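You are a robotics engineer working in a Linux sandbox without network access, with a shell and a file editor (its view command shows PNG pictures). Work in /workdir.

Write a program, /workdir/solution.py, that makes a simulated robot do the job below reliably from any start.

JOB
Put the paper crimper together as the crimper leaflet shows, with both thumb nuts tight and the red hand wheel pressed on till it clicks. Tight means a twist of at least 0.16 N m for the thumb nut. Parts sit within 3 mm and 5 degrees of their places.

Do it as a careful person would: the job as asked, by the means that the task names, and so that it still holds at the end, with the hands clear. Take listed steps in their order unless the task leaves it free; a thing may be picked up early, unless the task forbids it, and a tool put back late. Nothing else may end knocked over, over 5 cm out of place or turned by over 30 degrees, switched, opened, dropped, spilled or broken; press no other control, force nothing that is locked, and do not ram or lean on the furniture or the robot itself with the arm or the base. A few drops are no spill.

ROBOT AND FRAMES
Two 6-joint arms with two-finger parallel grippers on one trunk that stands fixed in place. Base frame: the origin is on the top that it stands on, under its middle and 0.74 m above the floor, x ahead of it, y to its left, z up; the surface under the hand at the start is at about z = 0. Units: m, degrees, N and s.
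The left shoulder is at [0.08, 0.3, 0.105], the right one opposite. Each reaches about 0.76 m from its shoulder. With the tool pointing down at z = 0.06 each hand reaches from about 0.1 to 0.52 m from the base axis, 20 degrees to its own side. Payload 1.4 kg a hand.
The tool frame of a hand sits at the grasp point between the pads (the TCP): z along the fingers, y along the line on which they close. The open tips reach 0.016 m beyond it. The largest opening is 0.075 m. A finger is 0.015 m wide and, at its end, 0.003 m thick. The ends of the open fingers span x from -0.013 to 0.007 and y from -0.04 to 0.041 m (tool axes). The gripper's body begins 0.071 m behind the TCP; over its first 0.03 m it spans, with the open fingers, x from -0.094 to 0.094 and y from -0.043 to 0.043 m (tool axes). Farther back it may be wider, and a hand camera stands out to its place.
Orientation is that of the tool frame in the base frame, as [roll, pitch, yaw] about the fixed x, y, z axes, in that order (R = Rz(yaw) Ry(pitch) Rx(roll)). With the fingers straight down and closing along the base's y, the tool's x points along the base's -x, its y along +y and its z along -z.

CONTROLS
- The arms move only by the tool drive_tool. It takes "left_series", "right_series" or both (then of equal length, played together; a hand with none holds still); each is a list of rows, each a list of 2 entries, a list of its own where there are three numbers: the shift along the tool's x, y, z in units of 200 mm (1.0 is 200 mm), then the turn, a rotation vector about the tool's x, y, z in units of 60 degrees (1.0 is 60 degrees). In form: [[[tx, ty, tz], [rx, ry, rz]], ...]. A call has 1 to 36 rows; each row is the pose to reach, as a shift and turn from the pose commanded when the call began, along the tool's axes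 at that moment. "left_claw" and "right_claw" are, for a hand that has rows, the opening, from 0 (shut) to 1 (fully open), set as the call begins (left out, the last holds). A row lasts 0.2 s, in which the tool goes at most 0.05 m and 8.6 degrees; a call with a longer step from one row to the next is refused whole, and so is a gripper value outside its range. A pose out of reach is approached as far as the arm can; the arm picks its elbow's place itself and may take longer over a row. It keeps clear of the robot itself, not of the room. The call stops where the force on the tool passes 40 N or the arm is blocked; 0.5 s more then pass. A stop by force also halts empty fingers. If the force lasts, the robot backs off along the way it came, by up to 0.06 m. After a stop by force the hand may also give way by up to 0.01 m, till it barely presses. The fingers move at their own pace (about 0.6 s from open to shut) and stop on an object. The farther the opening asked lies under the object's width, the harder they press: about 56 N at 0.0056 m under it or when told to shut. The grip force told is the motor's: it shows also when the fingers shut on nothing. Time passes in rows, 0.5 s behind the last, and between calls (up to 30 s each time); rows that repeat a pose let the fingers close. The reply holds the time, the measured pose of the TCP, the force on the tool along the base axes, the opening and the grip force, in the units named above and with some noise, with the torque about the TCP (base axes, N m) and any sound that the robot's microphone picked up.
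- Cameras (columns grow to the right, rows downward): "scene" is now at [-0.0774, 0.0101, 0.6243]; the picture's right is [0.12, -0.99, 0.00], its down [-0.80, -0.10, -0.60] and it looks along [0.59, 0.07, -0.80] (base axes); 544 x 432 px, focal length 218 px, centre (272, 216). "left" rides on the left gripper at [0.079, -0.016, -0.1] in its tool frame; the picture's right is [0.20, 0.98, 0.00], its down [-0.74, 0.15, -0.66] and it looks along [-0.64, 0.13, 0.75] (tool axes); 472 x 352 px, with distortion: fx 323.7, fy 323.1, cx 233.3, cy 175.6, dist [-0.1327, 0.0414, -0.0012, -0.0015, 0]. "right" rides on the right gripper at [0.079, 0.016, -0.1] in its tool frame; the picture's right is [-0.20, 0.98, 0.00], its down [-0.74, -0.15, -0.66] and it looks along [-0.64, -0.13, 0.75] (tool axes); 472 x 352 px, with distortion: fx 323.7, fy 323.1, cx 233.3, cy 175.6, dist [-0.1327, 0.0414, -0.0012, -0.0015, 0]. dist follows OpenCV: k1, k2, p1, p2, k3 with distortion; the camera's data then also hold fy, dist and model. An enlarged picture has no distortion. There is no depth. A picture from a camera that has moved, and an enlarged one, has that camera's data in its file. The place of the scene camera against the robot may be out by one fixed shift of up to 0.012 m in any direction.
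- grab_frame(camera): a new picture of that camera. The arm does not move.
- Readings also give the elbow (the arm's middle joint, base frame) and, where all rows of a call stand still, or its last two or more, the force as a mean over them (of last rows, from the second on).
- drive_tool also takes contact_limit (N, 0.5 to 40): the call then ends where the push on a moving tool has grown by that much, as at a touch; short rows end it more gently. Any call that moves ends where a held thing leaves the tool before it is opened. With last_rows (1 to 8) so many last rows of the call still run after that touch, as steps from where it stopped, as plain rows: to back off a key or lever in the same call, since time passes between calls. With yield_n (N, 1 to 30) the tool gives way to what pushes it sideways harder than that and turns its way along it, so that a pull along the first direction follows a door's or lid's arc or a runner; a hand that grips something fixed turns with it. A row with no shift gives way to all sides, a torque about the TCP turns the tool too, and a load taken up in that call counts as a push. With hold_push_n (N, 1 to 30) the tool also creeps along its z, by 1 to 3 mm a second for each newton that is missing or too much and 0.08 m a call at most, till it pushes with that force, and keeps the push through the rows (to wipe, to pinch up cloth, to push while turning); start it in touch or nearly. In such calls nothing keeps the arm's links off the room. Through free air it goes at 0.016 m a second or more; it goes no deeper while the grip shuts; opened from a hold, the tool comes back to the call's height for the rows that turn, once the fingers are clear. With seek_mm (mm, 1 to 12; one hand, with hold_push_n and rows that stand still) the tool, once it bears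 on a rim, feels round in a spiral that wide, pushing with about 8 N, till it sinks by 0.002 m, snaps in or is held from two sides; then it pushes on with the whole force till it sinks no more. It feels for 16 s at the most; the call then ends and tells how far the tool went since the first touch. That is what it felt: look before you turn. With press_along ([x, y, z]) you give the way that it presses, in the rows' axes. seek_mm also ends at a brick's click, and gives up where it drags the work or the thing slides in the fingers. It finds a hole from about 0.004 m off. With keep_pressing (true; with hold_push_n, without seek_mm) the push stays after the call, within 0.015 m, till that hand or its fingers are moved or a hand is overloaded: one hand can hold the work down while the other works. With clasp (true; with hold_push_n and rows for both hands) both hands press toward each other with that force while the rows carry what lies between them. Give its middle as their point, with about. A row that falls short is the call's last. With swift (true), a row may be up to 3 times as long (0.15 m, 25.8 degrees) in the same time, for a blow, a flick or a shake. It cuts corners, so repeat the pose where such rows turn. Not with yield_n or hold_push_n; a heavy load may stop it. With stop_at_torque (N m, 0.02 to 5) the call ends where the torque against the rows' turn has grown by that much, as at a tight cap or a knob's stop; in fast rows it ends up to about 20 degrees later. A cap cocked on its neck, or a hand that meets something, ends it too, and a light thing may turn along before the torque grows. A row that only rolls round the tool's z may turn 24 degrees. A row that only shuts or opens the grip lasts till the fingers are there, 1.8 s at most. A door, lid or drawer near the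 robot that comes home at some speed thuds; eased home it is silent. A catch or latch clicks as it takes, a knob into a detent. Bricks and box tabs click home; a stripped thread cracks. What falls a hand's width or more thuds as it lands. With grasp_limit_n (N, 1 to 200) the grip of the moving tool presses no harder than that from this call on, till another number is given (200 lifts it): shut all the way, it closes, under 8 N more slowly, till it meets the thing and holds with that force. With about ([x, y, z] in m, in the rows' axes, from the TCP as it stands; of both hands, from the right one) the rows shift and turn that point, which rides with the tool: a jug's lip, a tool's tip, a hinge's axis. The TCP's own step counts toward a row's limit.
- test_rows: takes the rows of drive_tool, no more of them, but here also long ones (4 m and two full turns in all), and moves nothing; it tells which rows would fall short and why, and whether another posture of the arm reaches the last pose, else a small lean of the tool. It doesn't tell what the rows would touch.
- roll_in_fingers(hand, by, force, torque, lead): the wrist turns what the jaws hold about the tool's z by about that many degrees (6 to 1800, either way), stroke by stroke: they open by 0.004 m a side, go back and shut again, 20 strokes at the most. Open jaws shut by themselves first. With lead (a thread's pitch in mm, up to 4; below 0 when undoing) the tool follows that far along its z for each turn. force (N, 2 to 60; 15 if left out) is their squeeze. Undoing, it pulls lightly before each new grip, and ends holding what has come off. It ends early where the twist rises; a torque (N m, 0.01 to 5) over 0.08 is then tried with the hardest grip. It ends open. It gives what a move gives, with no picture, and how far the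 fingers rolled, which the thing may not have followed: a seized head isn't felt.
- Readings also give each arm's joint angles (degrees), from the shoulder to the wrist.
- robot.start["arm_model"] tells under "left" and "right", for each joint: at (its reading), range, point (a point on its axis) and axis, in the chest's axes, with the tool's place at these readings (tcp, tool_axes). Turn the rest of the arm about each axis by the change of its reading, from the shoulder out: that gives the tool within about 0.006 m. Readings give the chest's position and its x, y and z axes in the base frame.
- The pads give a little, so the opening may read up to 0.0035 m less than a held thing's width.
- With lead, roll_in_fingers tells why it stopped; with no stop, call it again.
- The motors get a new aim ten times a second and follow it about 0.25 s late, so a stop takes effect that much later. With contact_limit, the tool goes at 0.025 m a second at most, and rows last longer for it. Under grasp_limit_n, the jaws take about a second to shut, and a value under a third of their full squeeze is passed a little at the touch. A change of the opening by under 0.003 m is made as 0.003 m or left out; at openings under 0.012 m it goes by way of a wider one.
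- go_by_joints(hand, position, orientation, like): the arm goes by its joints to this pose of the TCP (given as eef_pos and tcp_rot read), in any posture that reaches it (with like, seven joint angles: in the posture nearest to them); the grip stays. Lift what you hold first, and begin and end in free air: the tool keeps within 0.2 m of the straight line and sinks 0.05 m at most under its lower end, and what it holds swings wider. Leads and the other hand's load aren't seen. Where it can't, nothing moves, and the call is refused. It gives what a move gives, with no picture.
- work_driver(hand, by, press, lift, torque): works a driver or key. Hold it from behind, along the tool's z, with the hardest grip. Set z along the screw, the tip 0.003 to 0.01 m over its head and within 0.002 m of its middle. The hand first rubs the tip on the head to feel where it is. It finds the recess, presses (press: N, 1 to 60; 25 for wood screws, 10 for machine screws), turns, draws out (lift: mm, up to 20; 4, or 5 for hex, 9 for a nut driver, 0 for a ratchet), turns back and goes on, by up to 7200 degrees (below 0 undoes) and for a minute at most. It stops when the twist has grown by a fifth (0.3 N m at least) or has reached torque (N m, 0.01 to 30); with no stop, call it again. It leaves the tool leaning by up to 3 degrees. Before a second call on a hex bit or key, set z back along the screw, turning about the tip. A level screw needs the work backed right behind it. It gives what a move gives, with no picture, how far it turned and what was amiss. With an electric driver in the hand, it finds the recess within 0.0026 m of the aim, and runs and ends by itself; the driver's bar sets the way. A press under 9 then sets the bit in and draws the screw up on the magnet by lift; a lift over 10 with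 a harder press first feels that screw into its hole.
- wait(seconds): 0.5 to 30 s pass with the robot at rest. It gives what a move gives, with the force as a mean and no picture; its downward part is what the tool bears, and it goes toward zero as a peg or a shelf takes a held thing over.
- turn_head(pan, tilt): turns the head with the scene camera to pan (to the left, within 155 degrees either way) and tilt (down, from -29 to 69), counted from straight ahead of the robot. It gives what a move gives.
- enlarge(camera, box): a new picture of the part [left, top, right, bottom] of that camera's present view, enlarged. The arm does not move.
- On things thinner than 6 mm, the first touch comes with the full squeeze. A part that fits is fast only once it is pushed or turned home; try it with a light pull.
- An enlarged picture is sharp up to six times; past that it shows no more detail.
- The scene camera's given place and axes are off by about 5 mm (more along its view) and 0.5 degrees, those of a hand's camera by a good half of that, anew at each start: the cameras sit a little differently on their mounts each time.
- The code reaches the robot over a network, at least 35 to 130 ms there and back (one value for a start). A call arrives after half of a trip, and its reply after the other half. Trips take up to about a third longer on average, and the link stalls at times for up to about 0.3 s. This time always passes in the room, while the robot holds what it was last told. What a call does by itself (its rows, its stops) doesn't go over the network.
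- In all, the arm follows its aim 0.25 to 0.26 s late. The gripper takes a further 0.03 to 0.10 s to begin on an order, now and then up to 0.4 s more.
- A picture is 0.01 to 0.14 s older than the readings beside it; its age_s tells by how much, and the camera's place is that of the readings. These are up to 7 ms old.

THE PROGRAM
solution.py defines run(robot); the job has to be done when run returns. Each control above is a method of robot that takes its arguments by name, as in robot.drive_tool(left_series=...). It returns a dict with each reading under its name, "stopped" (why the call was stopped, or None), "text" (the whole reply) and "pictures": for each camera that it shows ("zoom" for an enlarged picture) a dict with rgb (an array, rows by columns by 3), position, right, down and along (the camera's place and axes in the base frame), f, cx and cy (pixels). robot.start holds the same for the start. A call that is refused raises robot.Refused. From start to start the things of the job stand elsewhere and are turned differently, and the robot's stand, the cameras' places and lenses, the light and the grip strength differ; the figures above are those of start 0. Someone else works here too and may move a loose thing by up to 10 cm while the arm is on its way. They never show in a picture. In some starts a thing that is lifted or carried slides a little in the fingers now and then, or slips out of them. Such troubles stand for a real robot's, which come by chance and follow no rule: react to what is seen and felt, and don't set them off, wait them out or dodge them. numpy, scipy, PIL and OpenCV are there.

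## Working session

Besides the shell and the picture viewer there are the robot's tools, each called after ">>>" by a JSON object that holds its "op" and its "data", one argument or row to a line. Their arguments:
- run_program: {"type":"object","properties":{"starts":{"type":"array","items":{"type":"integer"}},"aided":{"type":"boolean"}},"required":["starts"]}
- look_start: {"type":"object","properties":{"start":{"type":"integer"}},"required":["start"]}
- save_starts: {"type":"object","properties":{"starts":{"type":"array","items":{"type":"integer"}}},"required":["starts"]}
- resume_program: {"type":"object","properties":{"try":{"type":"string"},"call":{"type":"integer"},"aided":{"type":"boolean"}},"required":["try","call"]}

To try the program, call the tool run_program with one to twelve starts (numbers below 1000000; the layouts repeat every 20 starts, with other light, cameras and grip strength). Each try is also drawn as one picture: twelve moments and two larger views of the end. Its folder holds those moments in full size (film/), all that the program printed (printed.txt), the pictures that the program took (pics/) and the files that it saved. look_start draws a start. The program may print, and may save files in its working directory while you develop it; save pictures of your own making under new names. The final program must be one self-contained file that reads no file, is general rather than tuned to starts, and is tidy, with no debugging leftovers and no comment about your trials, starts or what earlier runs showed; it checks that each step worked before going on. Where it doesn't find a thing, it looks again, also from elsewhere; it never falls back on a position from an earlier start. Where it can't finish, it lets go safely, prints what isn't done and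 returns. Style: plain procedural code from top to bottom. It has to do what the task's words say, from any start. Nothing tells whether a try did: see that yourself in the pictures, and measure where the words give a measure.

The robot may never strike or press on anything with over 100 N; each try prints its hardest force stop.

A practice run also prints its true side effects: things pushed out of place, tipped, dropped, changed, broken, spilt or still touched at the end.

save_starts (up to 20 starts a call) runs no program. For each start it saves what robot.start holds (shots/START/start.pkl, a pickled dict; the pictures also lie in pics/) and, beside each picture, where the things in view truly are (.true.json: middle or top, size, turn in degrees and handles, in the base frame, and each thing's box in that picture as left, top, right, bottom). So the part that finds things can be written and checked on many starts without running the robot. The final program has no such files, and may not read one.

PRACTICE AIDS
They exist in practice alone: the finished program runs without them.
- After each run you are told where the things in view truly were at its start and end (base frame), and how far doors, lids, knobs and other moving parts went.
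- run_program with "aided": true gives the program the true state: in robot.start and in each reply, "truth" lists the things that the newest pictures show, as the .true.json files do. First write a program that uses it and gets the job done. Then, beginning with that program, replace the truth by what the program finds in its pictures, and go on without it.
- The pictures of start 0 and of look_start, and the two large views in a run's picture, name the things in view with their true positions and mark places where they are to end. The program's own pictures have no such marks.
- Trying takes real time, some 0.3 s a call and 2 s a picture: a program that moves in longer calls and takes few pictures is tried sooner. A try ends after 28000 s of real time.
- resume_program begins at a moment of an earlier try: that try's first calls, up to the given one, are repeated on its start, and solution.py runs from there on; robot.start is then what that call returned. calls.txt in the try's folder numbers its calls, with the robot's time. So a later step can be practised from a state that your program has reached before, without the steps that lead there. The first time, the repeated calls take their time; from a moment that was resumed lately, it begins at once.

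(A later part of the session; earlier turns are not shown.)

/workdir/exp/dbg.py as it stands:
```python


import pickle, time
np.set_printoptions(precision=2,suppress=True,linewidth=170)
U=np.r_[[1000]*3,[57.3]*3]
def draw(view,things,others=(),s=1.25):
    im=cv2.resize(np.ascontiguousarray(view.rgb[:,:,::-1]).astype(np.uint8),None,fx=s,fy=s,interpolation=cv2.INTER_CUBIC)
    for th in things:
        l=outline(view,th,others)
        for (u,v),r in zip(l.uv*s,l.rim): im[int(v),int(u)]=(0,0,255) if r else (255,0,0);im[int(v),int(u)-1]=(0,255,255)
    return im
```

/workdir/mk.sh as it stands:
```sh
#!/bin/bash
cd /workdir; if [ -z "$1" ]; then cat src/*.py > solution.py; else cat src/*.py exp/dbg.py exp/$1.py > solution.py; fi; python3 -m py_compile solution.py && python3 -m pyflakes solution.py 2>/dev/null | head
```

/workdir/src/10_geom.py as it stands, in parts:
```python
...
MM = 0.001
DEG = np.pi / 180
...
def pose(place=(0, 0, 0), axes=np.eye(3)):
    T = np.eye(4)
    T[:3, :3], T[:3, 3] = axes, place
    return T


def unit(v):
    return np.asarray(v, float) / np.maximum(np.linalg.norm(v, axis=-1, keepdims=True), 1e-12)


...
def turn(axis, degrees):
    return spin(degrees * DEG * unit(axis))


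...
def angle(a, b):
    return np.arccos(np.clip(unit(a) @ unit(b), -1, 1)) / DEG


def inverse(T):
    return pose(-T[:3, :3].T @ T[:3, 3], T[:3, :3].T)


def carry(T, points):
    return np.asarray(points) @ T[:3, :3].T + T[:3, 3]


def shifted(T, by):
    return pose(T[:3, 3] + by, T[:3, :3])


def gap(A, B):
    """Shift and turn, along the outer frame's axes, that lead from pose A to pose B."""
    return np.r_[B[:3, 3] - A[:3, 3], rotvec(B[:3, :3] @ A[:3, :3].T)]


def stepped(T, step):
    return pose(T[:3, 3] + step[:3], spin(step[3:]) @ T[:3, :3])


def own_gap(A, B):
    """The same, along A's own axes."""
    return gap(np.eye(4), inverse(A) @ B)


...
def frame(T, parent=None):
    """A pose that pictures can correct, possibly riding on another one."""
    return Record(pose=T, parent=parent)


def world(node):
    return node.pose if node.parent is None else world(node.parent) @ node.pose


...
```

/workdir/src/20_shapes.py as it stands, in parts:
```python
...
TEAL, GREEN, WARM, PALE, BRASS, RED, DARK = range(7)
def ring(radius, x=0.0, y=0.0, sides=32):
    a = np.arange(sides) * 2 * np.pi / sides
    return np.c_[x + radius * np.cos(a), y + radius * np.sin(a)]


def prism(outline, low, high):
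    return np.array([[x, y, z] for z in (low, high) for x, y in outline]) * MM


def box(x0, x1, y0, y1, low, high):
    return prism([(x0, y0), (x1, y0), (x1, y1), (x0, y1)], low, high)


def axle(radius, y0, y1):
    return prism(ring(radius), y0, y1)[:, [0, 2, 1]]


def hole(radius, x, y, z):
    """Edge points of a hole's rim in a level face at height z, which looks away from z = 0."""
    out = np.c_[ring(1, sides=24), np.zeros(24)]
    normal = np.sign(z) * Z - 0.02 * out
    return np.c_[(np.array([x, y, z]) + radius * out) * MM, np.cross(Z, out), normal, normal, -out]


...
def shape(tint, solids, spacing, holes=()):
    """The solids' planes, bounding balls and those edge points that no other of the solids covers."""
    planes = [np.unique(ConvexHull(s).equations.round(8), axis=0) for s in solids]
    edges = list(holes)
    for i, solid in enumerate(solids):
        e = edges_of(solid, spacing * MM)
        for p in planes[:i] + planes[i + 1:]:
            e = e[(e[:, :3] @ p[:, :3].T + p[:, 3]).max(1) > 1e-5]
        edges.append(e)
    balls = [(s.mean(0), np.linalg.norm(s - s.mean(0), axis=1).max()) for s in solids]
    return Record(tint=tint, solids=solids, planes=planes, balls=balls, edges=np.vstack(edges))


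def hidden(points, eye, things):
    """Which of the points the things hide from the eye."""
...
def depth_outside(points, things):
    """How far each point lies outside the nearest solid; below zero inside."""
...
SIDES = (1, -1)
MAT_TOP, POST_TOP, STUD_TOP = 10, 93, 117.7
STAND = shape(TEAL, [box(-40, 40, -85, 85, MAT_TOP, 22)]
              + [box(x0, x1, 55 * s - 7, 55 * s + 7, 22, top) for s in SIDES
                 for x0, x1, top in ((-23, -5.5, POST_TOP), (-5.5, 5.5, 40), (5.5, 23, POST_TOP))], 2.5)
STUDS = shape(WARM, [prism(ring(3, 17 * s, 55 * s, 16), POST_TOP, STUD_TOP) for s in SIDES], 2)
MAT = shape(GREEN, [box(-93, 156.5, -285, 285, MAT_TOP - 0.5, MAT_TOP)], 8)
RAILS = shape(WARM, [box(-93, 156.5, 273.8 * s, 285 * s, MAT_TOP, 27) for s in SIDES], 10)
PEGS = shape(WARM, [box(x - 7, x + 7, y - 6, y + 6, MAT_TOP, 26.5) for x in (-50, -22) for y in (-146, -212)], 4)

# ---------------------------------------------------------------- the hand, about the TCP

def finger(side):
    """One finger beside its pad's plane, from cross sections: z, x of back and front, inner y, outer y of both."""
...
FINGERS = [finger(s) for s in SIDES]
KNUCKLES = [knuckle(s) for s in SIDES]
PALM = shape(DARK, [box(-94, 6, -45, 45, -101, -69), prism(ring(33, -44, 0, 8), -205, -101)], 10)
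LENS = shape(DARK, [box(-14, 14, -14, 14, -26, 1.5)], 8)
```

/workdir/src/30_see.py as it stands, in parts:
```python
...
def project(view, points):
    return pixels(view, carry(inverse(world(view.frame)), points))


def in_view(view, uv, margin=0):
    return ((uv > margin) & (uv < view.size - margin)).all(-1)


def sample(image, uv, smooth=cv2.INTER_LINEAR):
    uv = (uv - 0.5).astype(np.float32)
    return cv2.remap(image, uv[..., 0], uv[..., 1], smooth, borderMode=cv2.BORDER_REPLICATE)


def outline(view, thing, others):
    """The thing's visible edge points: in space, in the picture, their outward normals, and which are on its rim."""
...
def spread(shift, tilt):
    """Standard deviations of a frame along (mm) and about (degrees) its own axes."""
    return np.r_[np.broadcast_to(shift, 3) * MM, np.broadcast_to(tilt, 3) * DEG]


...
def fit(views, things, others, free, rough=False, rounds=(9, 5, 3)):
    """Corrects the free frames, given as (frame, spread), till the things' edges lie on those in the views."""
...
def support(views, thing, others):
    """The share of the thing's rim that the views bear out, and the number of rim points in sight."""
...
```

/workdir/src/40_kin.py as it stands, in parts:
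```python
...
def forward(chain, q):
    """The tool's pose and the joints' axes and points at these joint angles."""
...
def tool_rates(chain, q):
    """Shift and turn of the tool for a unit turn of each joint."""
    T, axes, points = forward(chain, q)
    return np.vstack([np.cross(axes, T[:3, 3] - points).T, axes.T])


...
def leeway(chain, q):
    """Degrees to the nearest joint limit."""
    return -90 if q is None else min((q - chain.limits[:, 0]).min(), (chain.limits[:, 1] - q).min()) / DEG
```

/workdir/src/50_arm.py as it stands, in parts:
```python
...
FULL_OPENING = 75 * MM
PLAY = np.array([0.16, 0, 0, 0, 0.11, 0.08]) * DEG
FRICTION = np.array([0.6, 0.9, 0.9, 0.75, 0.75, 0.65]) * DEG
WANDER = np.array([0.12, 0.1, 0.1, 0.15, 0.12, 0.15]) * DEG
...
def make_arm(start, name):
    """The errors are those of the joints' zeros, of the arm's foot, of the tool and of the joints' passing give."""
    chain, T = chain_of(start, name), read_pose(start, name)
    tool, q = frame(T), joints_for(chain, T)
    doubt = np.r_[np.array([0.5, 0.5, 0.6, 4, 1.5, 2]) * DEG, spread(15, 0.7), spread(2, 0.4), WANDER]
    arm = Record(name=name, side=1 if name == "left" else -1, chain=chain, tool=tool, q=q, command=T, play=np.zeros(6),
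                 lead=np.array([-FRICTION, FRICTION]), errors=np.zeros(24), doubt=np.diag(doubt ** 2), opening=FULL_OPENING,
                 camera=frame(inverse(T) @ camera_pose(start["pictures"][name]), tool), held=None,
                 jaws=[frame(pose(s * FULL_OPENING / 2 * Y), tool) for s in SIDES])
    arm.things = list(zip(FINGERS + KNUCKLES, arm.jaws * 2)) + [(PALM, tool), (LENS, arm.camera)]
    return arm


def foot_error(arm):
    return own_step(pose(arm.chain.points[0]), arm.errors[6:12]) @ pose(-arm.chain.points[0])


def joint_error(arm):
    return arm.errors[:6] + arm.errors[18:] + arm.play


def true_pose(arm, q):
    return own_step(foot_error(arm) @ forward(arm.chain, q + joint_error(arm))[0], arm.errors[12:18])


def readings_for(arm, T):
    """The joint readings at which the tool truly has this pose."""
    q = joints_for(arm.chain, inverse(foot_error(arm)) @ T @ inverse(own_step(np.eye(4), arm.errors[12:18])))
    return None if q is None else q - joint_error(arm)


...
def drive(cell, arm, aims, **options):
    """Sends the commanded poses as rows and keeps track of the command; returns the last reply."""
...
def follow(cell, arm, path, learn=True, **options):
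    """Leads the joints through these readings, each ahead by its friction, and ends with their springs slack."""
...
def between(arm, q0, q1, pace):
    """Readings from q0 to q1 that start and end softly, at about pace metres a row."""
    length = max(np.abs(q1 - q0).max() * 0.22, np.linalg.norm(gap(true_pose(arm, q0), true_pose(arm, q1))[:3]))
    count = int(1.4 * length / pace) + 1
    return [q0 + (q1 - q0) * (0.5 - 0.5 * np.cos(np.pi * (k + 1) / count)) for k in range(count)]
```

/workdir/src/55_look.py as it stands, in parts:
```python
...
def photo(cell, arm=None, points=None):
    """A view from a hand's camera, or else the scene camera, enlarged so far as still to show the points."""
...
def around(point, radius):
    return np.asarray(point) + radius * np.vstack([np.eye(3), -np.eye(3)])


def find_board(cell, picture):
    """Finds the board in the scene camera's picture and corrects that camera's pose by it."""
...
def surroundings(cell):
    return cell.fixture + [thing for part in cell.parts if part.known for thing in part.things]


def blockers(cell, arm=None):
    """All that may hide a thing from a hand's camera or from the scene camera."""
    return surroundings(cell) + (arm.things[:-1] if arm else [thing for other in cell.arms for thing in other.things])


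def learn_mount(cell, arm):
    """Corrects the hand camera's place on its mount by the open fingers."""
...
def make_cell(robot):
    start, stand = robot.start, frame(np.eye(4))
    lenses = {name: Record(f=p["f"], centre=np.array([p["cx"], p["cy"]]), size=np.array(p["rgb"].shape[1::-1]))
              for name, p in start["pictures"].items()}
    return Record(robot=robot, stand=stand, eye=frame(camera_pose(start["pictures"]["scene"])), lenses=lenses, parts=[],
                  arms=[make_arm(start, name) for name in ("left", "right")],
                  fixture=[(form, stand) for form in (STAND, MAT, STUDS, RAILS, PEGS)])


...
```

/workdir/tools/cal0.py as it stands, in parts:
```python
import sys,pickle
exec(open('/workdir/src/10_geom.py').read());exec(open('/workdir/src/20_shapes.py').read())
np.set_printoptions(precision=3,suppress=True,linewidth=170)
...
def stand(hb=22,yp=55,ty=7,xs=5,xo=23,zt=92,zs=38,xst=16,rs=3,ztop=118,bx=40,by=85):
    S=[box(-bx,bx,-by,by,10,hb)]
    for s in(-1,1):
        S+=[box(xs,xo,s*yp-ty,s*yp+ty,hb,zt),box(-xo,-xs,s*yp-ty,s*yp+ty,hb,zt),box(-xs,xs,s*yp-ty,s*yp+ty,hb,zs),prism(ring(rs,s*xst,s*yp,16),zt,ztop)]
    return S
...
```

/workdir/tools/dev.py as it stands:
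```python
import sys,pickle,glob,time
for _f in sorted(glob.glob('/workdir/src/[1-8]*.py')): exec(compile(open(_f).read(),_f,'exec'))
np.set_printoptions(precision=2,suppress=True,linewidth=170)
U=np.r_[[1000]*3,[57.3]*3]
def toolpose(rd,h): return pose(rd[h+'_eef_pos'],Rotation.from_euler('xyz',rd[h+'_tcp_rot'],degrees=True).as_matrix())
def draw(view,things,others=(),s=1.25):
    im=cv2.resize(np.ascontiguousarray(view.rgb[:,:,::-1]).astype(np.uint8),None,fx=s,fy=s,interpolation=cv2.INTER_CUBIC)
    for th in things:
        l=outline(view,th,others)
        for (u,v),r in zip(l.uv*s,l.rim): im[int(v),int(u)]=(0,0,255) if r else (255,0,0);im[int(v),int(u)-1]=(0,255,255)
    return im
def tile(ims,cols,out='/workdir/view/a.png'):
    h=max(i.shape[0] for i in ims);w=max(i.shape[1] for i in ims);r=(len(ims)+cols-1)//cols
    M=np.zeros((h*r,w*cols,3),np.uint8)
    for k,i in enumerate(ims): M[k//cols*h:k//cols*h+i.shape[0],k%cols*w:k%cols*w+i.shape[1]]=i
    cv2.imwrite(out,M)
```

View /workdir/view/a.png

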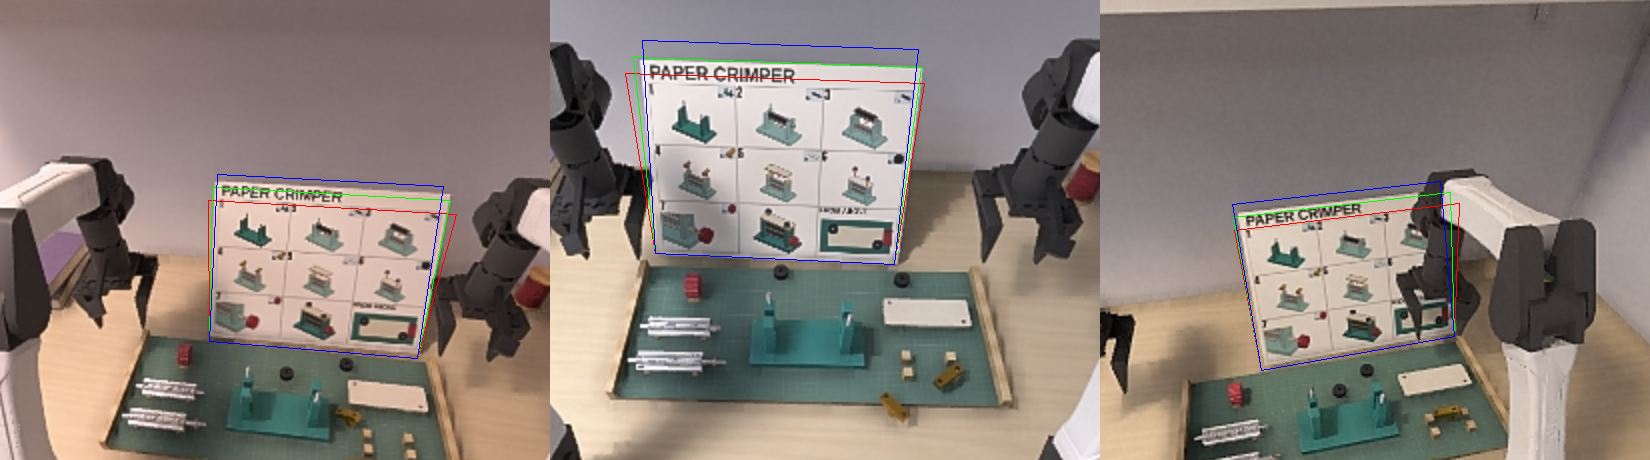

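```bash
cd /workdir && python3 - <<'E'
s=open('src/20_shapes.py').read()
s=s.replace('''    return Record(tint=tint, solids=solids, planes=planes, balls=balls, edges=np.vstack(edges))
''','''    edges, corners = np.vstack(edges), np.vstack(solids)
    probes = np.vstack([corners, edges[:, :3]])
    probes = probes[np.unique((probes / (3 * MM)).round(), axis=0, return_index=True)[1]]
    return Record(tint=tint, planes=planes, balls=balls, edges=edges, corners=corners, probes=probes)
''')
s=s.replace('''

# ---------------------------------------------------------------- the hand''','''BOARD = shape(WARM, [box(-93, 156.5, -285, 285, 0, MAT_TOP - 0.5)], 100)
TABLE = shape(WARM, [box(-600, 600, -900, 900, -30, 0)], 1000)
LEAFLET = shape(PALE, [np.array([(x, y, z) for x, z in ((170, 0), (310, 265), (370, 0)) for y in (-300, 300)]) * MM], 30)

ROLLER = [axle(13.3, -47, 47), axle(5, 47, 61)]
IDLER = shape(PALE, ROLLER + [axle(5, -61, -47)], 2)
DRIVER = shape(PALE, ROLLER + [axle(5, -63, -47), axle(8, -67, -63), axle(3.8, -81, -67)], 2)
BLOCK = shape(BRASS, [box(-23, 23, -7, 7, -5, 5), box(-5, 5, -6, 6, -20, -5)], 1.2,
              [hole(3.5, x, 0, z) for x in (-17, 17) for z in (-5, 5)])
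PLATE = shape(PALE, [prism(np.vstack([ring(4, 21 * a, 62 * b, 16) for a in SIDES for b in SIDES]), -3, 3)], 2,
              [hole(3.5, 17 * s, 55 * s, z) for s in SIDES for z in (-3, 3)])
NUT = shape(DARK, [prism(ring(12.8, sides=48), -4, 7), prism(ring(6), -7, -4)], 1.5, [hole(3.2, 0, 0, 7)])
WHEEL = shape(RED, [prism(ring(19, sides=48), -10, 10)[:, [0, 2, 1]]], 1.5,
              [hole(4, 0, 0, 10).reshape(-1, 5, 3)[..., [0, 2, 1]].reshape(-1, 15)])


# ---------------------------------------------------------------- the hand''')
s+='''TRUNK = shape(DARK, [prism(ring(50, sides=8), 0, 40), prism(ring(28, sides=8), 40, 600)]
              + [prism(ring(60, 60, 300 * s, 8), 0, 150) for s in SIDES], 30)
'''
open('src/20_shapes.py','w').write(s)
s=open('src/50_arm.py').read()
s=s.replace("FRICTION = np.array([0.6, 0.9, 0.9, 0.75, 0.75, 0.65]) * DEG","FRICTION = np.array([0.62, 1.15, 0.9, 0.9, 0.85, 0.77]) * DEG\nJERK = np.array([0.15, 0.25, 0.2, 0.15, 0.15, 0.15]) * DEG")
s=s.replace('''    arm.things = list(zip(FINGERS + KNUCKLES, arm.jaws * 2)) + [(PALM, tool), (LENS, arm.camera)]
    return arm
''','''    arm.things = list(zip(FINGERS + KNUCKLES, arm.jaws * 2)) + [(PALM, tool), (LENS, arm.camera)]
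    return arm


def hand_at(arm, T, opening):
    jaws = [frame(T @ pose(s * opening / 2 * Y)) for s in SIDES]
    return list(zip(FINGERS + KNUCKLES, jaws * 2)) + [(PALM, frame(T)), (LENS, frame(T @ arm.camera.pose))]
''')
s+='''

def slide(cell, arm, T, pace=0.008, **options):
    """Moves the tool in a straight line."""
    start = true_pose(arm, arm.q)
    step = gap(start, T)
    count = int(max(np.linalg.norm(step[:3]), 0.15 * np.linalg.norm(step[3:])) / pace) + 1
    path = [readings_for(arm, stepped(start, step * (k + 1) / count)) for k in range(count)]
    return follow(cell, arm, [within_limits(arm, q) for q in path if q is not None] or [arm.q], **options)


def within_limits(arm, q):
    return np.clip(q, arm.chain.limits[:, 0] + 2 * DEG, arm.chain.limits[:, 1] - 2 * DEG)


def key_rates(arm, key):
    """How a frame that rides on the tool moves, along its own axes, for a unit turn of each joint."""
    T, rates = true_pose(arm, arm.q), tool_rates(arm.chain, arm.q + joint_error(arm))
    rates[:3] += np.cross(rates[3:].T, T[:3, :3] @ key[:3, 3]).T
    return np.kron(np.eye(2), (T @ key)[:3, :3].T) @ rates


def nudge(cell, arm, key, miss, tolerance):
    """Takes out a small miss with as few joints as will do, since each joint that moves jerks a little."""
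    rates, miss, choices = key_rates(arm, key) / tolerance[:, None], miss / tolerance, []
    for bits in range(1, 64):
        used = (bits >> np.arange(6)) % 2 == 1
        A = rates * used
        by = np.linalg.solve(A.T @ A + np.eye(6) / (4 * DEG) ** 2, A.T @ miss)
        choices.append((((miss - A @ by) ** 2).sum() + 0.5 * ((A * JERK) ** 2).sum(), bits, by))
    follow(cell, arm, [within_limits(arm, arm.q + min(choices)[2])])


def settle(cell, arm, key, goal, tolerance, tries=6):
    """Nudges till, going by the joints' readings, the key frame is at the goal."""
    for _ in range(tries):
        miss = own_gap(true_pose(arm, arm.q) @ key, goal)
        if (np.abs(miss) < tolerance).all():
            break
        nudge(cell, arm, key, miss, tolerance)


def set_opening(cell, arm, opening):
    drive(cell, arm, [arm.command] * 3, **{arm.name + "_claw": float(np.clip(opening / FULL_OPENING, 0, 1))})
'''
open('src/50_arm.py','w').write(s)
s=open('src/55_look.py').read()
s=s.replace('''                  fixture=[(form, stand) for form in (STAND, MAT, STUDS, RAILS, PEGS)])''','''                  fixture=[(form, stand) for form in (STAND, MAT, STUDS, RAILS, PEGS)],
                  room=[(BOARD, stand), (TABLE, stand), (LEAFLET, stand), (TRUNK, frame(np.eye(4)))])''')
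s=s.replace("[thing for part in cell.parts if part.known for thing in part.things]","[part.thing for part in cell.parts if part.known]")
s=s.replace("lenses=lenses, parts=[],","lenses=lenses, parts=make_parts(),")
open('src/55_look.py','w').write(s)
E
cat > src/25_parts.py <<'E'


# ---------------------------------------------------------------- the parts and the leaflet's steps

def hand_axes(heading, pitch):
    """Fingers down and the camera looking toward the heading; pitch leans the fingers that way."""
    return turn(Z, heading) @ turn(Y, 180 - pitch)


def grips(heading, width, reaches, floor, best_pitch, cost=0.0):
    """Tool poses on a part: the tips reach past its middle, but not below the floor (mm)."""
    out = []
    for pitch in range(-40, 81, 5):
        axes = hand_axes(heading, pitch)
        for k, reach in enumerate(reaches):
            tip = reach * axes[:, 2]
            tip[2] = max(tip[2], floor + 5.5 * abs(np.sin(pitch * DEG)))
            out.append(Record(pose=pose((tip - 16 * axes[:, 2]) * MM, axes), width=width * MM,
                              cost=cost + k + ((pitch - best_pitch) / 18) ** 2))
    return out


def make_part(name, form, holds, rests=(), twins=(), round_about=np.zeros(3)):
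    """Rests are the further ways in which it can lie, twins the turns that leave it the same."""
    node = frame(np.eye(4))
    return Record(name=name, form=form, frame=node, thing=(form, node), grips=holds, round_about=round_about,
                  rests=[np.eye(3), *rests], twins=[pose(axes=R) for R in (np.eye(3), *twins)],
                  radius=np.linalg.norm(form.corners, axis=1).max(), known=False, placed=False)


def make_parts():
    half_turn, steps = [turn(Z, 180)], range(15, 360, 15)
    roller = grips(90, 27, (8, 4), -8, 25) + grips(-90, 27, (8, 4), -8, 25)
    block = grips(0, 14, (5, 2), -4.2, 12) + grips(90, 46, (5, 3), -4.2, 20, cost=2)
    wheel = grips(90, 39, (8, 5), -8, 55) + grips(-90, 39, (8, 5), -8, 30)
    return ([make_part("driving roller", DRIVER, roller, round_about=Y),
             make_part("idler roller", IDLER, roller, twins=half_turn, round_about=Y),
             make_part("bridge plate", PLATE, grips(90, 50, (6, 1.5), -6, 20), twins=half_turn),
             make_part("hand wheel", WHEEL, wheel, [turn(X, 90), turn(X, -90)], [turn(Y, a) for a in steps], Y)]
            + [make_part("pressure block", BLOCK, block, [turn(Y, 38), turn(X, 90), turn(X, 180)], half_turn) for _ in SIDES]
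            + [make_part("thumb nut", NUT, grips(0, 26, (4, 2), -4, 12), [turn(X, 90)], [turn(Z, a) for a in steps], Z)
               for _ in SIDES])


def step_of(label, name, seat, key, entry, shift, tilt, way=-Z):
    """A part goes along the way to its seat. Over the last mm, the entry, it fits closely, first at the key point."""
    return Record(label=label, name=name, seat=np.array(seat) * MM, key=np.array(key) * MM, entry=entry * MM, way=way,
                  tolerance=spread(shift, tilt), part=None)


def make_steps():
    posts = [("left", 1), ("right", -1)]
    return ([step_of(name, name, (0, 0, z), (0, 0, 0), 105.5 - z, (0.9, 0.45, 1.5), (0.8, 30, 0.7))
             for name, z in (("driving roller", 45), ("idler roller", 71))]
            + [step_of(side + " pressure block", "pressure block", (0, 55 * s, 98), (17 * s, 0, -5), STUD_TOP - POST_TOP,
                       (0.35, 0.35, 1.5), 1.5) for side, s in posts]
            + [step_of("bridge plate", "bridge plate", (0, 0, 106), (0, 0, -3), STUD_TOP - 103, (0.35, 0.35, 1.5), (0.8, 1.5, 0.3))]
            + [step_of(side + " thumb nut", "thumb nut", (17 * s, 55 * s, 116), (0, 0, -7), STUD_TOP - 109,
                       (0.35, 0.35, 1.5), (1.5, 1.5, 30)) for side, s in posts]
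            + [step_of("hand wheel", "hand wheel", (0, -78, 45), (0, 10, 0), 13, (0.35, 1.5, 0.35), (1.5, 10, 1.5), Y)])
E
cat > src/60_find.py <<'E'


# ---------------------------------------------------------------- finding the loose parts

def plane_grid(xs, ys, z):
    return np.stack(np.meshgrid(xs, ys, z, indexing="ij"), -1)[:, :, 0]


WORK_AREA = plane_grid(np.arange(-200, 168, 2.5), np.arange(-380, 381, 2.5), 20) * MM


def resting(cell, part, axes, place):
    """The part with these axes, lying at this place on the mat or the table."""
    x, y, _ = carry(inverse(cell.stand.pose), place) / MM
    floor = MAT_TOP * MM if -93 < x < 157 and abs(y) < 285 else 0
    return pose((place[0], place[1], floor - (part.form.corners @ axes[2]).min()), axes)


def likely_places(cell, view, part, others):
    """Places where the view shows a patch of the part's material that no known thing accounts for."""
    grid, eye = carry(cell.stand.pose, WORK_AREA), world(view.frame)[:3, 3]
    uv = project(view, grid)
    beyond = eye + (grid - eye) * (eye[2] - 11 * MM) / (eye[2] - 20 * MM)
    tint = sample(view.tints[part.form.tint], uv) * in_view(view, uv)
    covered = np.zeros(tint.shape, np.uint8)
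    covered[tint > 0.05] = hidden(beyond[tint > 0.05], eye, others)
    tint *= 1 - cv2.dilate(covered, np.ones((3, 3)))
    width = 0.25 * np.sort(np.ptp(part.form.corners, axis=0))[1] / (2.5 * MM)
    patch = cv2.GaussianBlur(tint, (0, 0), width) - 0.7 * cv2.GaussianBlur(tint, (0, 0), 3 * width)
    places = []
    while patch.max() > 0.12 and len(places) < 12:
        places.append(grid.reshape(-1, 3)[patch.argmax()])
        patch[np.linalg.norm(grid - places[-1], axis=2) < max(0.02, 0.5 * part.radius)] = 0
    return places


def likely_poses(cell, view, part, place):
    """Resting poses near the place, with how well the outline of each fits the part's material; best first."""
    eye, found = world(view.frame)[:3, 3], []
    width = max(1.8 * MM * view.f / np.linalg.norm(place - eye), 1.5)
    tint = cv2.GaussianBlur(view.tints[part.form.tint], (0, 0), width / 2)
    reach = max(0.012, 0.45 * part.radius)
    shifts = plane_grid(*[np.arange(-reach, reach, 2 * MM)] * 2, 0).reshape(-1, 3)
    for rest in part.rests:
        upright_round = abs(rest[2] @ part.round_about) > 0.9
        for yaw in np.arange(0, 1 if upright_round else 360, min(12, 0.4 / part.radius)):
            T = resting(cell, part, turn(Z, yaw) @ rest, place)
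            T[:3, 3] = eye + (place - eye) * (T[2, 3] - eye[2]) / (place[2] - eye[2])
            line = outline(view, (part.form, frame(T)), [])
            k = np.flatnonzero(line.rim)
            k = k[::len(k) // 90 + 1]
            if len(k) > 10:
                uv = line.uv[k] + (project(view, T[:3, 3] + shifts) - project(view, T[:3, 3]))[:, None]
                score = (sample(tint, uv - width * line.normal[k]) - sample(tint, uv + width * line.normal[k])).mean(1)
                found.append((score.max(), shifted(T, shifts[score.argmax()])))
    return sorted(found, key=lambda item: -item[0])


def looseness(part, shift, tilt):
    """A part's spread; a turn about its own axis doesn't show, so it is left out."""
    return spread(shift, tilt * (1.0001 - part.round_about))


def best_pose(cell, views, part, place, others):
    """Fits the most likely distinct poses and leaves the part at the best one; returns its support."""
    tried, best = [], (0, part.frame.pose)
    for _, T in likely_poses(cell, views[0], part, place):
        if len(tried) < 5 and not any(np.abs(gap(T @ S, old)[3:]).max() < 20 * DEG for old in tried for S in part.twins):
            tried.append(T)
            part.frame.pose = T
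            fit(views, [part.thing], others, [(part.frame, looseness(part, 5, 8))], rounds=(12, 8, 5, 3))
            share, count = support(views, part.thing, others)
            best = max(best, (share * min(count / 30, 1), part.frame.pose), key=lambda item: item[0])
    part.frame.pose = best[1]
    return best[0]


def search(cell, part, view, arm=None):
    """Looks for the part in a wide view, then in enlarged ones; sets whether it is known."""
    part.known, part.view = False, None
    others = blockers(cell, arm)
    places = [(poses[0][0], poses[0][1][:3, 3]) for place in likely_places(cell, view, part, others)
              for poses in [likely_poses(cell, view, part, place)] if poses]
    for score, place in sorted(places, key=lambda item: -item[0])[:3]:
        close = photo(cell, arm, around(place, 1.4 * part.radius + 0.01))
        if score > 0.15 and best_pose(cell, [close], part, place, others) > 0.6:
            part.known, part.view = True, None if arm else close
            return


def survey(cell):
    """Brings the loose parts' poses up to date with the scene camera."""
    wide = photo(cell, None, carry(cell.stand.pose, WORK_AREA.reshape(-1, 3)))
    loose = [part for part in cell.parts if not part.placed]
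    for part in loose:
        if part.known:
            share, count = support([wide], part.thing, blockers(cell))
            part.known = share > 0.6 or count < 15
    for part in loose:
        if not part.known:
            search(cell, part, wide)
E
cat > src/65_plan.py <<'E'


# ---------------------------------------------------------------- planning grips and ways

HOVER = 0.04


def obstacles(cell, without=None):
    return cell.room + [thing for thing in surroundings(cell) if without is None or thing is not without.thing]


def distance(movers, things):
    """The least gap between two sets of things."""
    points = [np.vstack([carry(world(node), form.probes) for form, node in group]) for group in (movers, things)]
    return min(depth_outside(points[0], things).min(), depth_outside(points[1], movers).min())


def hand_clearance(arm, T, opening, things):
    """The gap round the fingers, or round the bulky rest of the hand less a margin for its rough shape."""
    hand = hand_at(arm, T, opening)
    return min(distance(hand[:2], things), distance(hand[2:], things) - 4 * MM)


def reach_cost(arm, poses):
    slack = 90
    for T in poses:
        slack = min(slack, leeway(arm.chain, readings_for(arm, T)))
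        if slack < 3:
            return np.inf
    return (max(0, 15 - slack) / 6) ** 2 + (poses[0][2, 1] / 0.25) ** 2 + 4 * np.linalg.norm(poses[0][:3, 3] - arm.chain.points[0])


def ways_to_hold(arm, part, grip, route):
    """The part's twins, cheapest first, with which the arm reaches each pose of the route."""
    level = [S for S in part.twins if abs((route[0] @ S @ grip.pose)[2, 1]) < 0.7 and (route[0] @ S @ grip.pose)[2, 2] < -0.1]
    ways = [(reach_cost(arm, [T @ S @ grip.pose for T in route]), S) for S in level]
    return sorted([way for way in ways if way[0] < np.inf], key=lambda way: way[0])


def first_clear(arm, grip, route, ways, things):
    """The first of the ways, with the widest opening, on which the hand touches nothing."""
    for cost, S in ways:
        for extra, spare in enumerate((0.016, 0.011, 0.007)):
            if all(hand_clearance(arm, T @ S @ grip.pose, grip.width + spare, things) > 1.2 * MM for T in route):
                return Record(cost=cost + extra, twin=S, opening=grip.width + spare)
    return None


def lift_route(T):
    return [shifted(T, share * HOVER * Z) for share in (0, 0.35, 1)]


def plan(cell, part, start, route):
    """The best arm and grip to take the part from the start pose and lead it along the route, or None."""
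    things, options, best = obstacles(cell, part), [], None
    for arm in cell.arms:
        for grip in part.grips:
            puts = ways_to_hold(arm, part, grip, route)
            takes = ways_to_hold(arm, part, grip, lift_route(start)) if puts else []
            if takes:
                options.append((grip.cost + takes[0][0] + puts[0][0], arm, grip, takes, puts))
    for least, arm, grip, takes, puts in sorted(options, key=lambda option: option[0]):
        if best and least >= best.cost:
            break
        take = first_clear(arm, grip, lift_route(start), takes, things)
        put = take and first_clear(arm, grip, route, puts, things)
        if put and (not best or grip.cost + take.cost + put.cost < best.cost):
            best = Record(cost=grip.cost + take.cost + put.cost, arm=arm, grip=grip, take=take, put=put)
    return best


def way_clearance(cell, arm, path):
    """The gap round the hand and what it holds at each of the readings."""
    things = obstacles(cell, arm.held) + [thing for other in cell.arms if other is not arm for thing in other.things]
    for q in path:
        T = true_pose(arm, q)
        load = [(arm.held.form, frame(T @ arm.held.frame.pose))] if arm.held else []
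        yield distance(hand_at(arm, T, arm.opening) + load, things)


def travel(cell, arm, goal, **options):
    """Takes the tool to the goal by the lowest way that keeps clear: up, across and down."""
    start, end = true_pose(arm, arm.q), readings_for(arm, goal)
    if end is None:
        return False
    ends = [arm.q, within_limits(arm, end)]
    needed, best = [min(gap_, 0.015) - 2 * MM for gap_ in way_clearance(cell, arm, ends)], (-np.inf, None)
    for height in (0, 0.08, 0.11, 0.14, 0.17, 0.2, 0.24):
        legs = [[readings_for(arm, shifted(T, rise * Z)) for rise in np.arange(height - T[2, 3], 0, -0.015)[::-1]]
                for T in (start, goal)]
        up, down = ([q] + [within_limits(arm, p) for p in leg if p is not None] for q, leg in zip(ends, legs))
        across = between(arm, up[-1], down[-1], 0.015)
        path = up[1:] + across + down[-2::-1]
        places = np.array([true_pose(arm, q)[:3, 3] for q in path])
        limit = np.minimum(0.015, np.min([n + 0.15 * np.linalg.norm(places - T[:3, 3], axis=1)
                                          for n, T in zip(needed, (start, goal))], axis=0))
        worst = min(room - least for room, least in zip(way_clearance(cell, arm, path), limit))
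        best = max(best, (worst, up[1:] + between(arm, up[-1], down[-1], 0.032) + down[-2::-1]), key=lambda item: item[0])
        if worst >= 0:
            break
    return best[0] > -0.008 and not follow(cell, arm, best[1], **options)["stopped"]


def park(cell, arm):
    goal = pose((0.28, 0.42 * arm.side, 0.15), hand_axes(25 * arm.side, 15))
    if np.linalg.norm(gap(arm.tool.pose, goal)[:3]) > 0.03:
        travel(cell, arm, goal, **{arm.name + "_claw": 1})
E
cat > exp/e6.py <<'E'
def run(robot):
    cell=make_cell(robot);SH=[]
    print(find_board(cell,robot.start['pictures']['scene']))
    for arm in cell.arms: print(learn_mount(cell,arm));park(cell,arm)
    real=robot.enlarge
    class Rec:
        def __getattr__(s,k): return getattr(robot,k)
        def enlarge(s,**k):
            r=real(**k);SH.append((k,dict(r['pictures']['zoom'])));return r
    cell.robot=Rec();t=time.time()
    survey(cell);print(time.time()-t)
    S=inverse(cell.stand.pose);ims=[]
    for p in cell.parts:
        T=S@p.frame.pose
        if p.known:
            print(p.name[:6],T[:3,3]*1000,'tilt %.0f'%angle(T[:3,2],Z),'%.2f'%support([p.view],p.thing,blockers(cell))[0])
            ims.append(draw(p.view,[p.thing],blockers(cell),.6))
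        else: print(p.name,'NOT FOUND')
    cv2.imwrite('found.png',np.hstack(ims))
    cell.robot=None;pickle.dump((cell,SH),open('cell.pkl','wb'))
    cell.robot=robot
    if cell.stand.pose[0,3]<0.28:
        arm=cell.arms[1];travel(cell,arm,pose([.3,-.25,.15],hand_axes(40,20)));q=arm.q+arm.lead.mean(0)
        for j in range(6):
            F=[]
            for s in(1,-1,1,-1,1,-1):
                d=np.zeros(6);d[j]=s*.45*DEG;r=drive(cell,arm,[forward(arm.chain,q+d)[0]]*6)
                F.append(s*np.r_[tool_rates(arm.chain,arm.q).T@np.r_[r['right_mean force'],r['right_wrist_torque']],(d-arm.q)[j]])
            F=np.mean(F,0);print(j,F[:6]/F[6])
E
./mk.sh e6
cat > /tmp/t.py <<'E'
import sys;sys.path.insert(0,'/workdir/tools')
from dev import *
class R:
    def __init__(s,n): s.start=pickle.load(open(f'/workdir/shots/{n}/start.pkl','rb'))
    def enlarge(s,camera,box):
        p=dict(s.start['pictures'][camera]);k=p['rgb'].shape[1]/(box[2]-box[0])
        p['rgb']=cv2.resize(p['rgb'][box[1]:box[3],box[0]:box[2]],None,fx=k,fy=k,interpolation=cv2.INTER_CUBIC);p['f']*=k;p['cx']=(p['cx']-box[0])*k;p['cy']=(p['cy']-box[1])*k
        return {'pictures':{'zoom':p}}
    def drive_tool(s,**k): print({a:len(b) if isinstance(b,list) else b for a,b in k.items()});return {'stopped':None}
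for n in (3,):
    r=R(n);cell=make_cell(r);t=time.time();find_board(cell,r.start['pictures']['scene'])
    park(cell,cell.arms[0]);print(time.time()-t)
    survey(cell);print(time.time()-t)
    for p in cell.parts: print(p.name,p.known,(inverse(cell.stand.pose)@p.frame.pose)[:3,3]*1000)
E
python3 /tmp/t.py
```

```text
{'left_series': 12, 'left_claw': 1}
0.8796651363372803
19.037601947784424
driving roller True [-40.99 199.63  25.9 ]
idler roller True [ 22.14 196.3   24.55]
bridge plate True [  56.94 -185.96   23.72]
hand wheel True [ 99.72 186.47  27.7 ]
pressure block True [-81.16 -39.01  28.93]
pressure block True [ -83.6  -200.49   29.07]
thumb nut True [-172.48  325.84   13.2 ]
thumb nut False [-169.68  321.27   12.22]
```

```bash
cd /workdir && python3 - <<'E'
s=open('src/20_shapes.py').read()
s+='''LINK = shape(DARK, [prism(ring(50, sides=8), -45, 305)], 100)
'''
open('src/20_shapes.py','w').write(s)
s=open('src/50_arm.py').read()
s=s.replace('''def foot_error(arm):''','''def links(arm):
    """Rough shapes of the upper arm and the forearm."""
    _, axes, points = forward(arm.chain, arm.q)
    ways = [unit(points[j + 1] - points[j]) for j in (1, 2)]
    return [(LINK, frame(pose(points[j], np.c_[axes[j], np.cross(way, axes[j]), way]))) for j, way in zip((1, 2), ways)]


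def foot_error(arm):''')
open('src/50_arm.py','w').write(s)
s=open('src/55_look.py').read()
s=s.replace("return surroundings(cell) + (arm.things[:-1] if arm else [thing for other in cell.arms for thing in other.things])",
'''robot = [thing for other in cell.arms for thing in (other.things[:-1] if other is arm else other.things + links(other))]
    return surroundings(cell) + cell.room[-1:] + robot''')
open('src/55_look.py','w').write(s)
E
./mk.sh e6; python3 /tmp/t.py
```

```text
{'left_series': 12, 'left_claw': 1}
1.1559879779815674
22.438864946365356
driving roller True [-40.32 201.39  22.7 ]
idler roller False [  70.2  -193.64   20.94]
bridge plate True [  57.23 -186.     23.29]
hand wheel False [-292.22   12.57   -0.02]
pressure block True [-81.86 -38.74  28.85]
pressure block True [ -83.6  -200.49   29.07]
thumb nut False [-91.84 -47.77  22.03]
thumb nut False [-91.84 -47.77  22.03]
```

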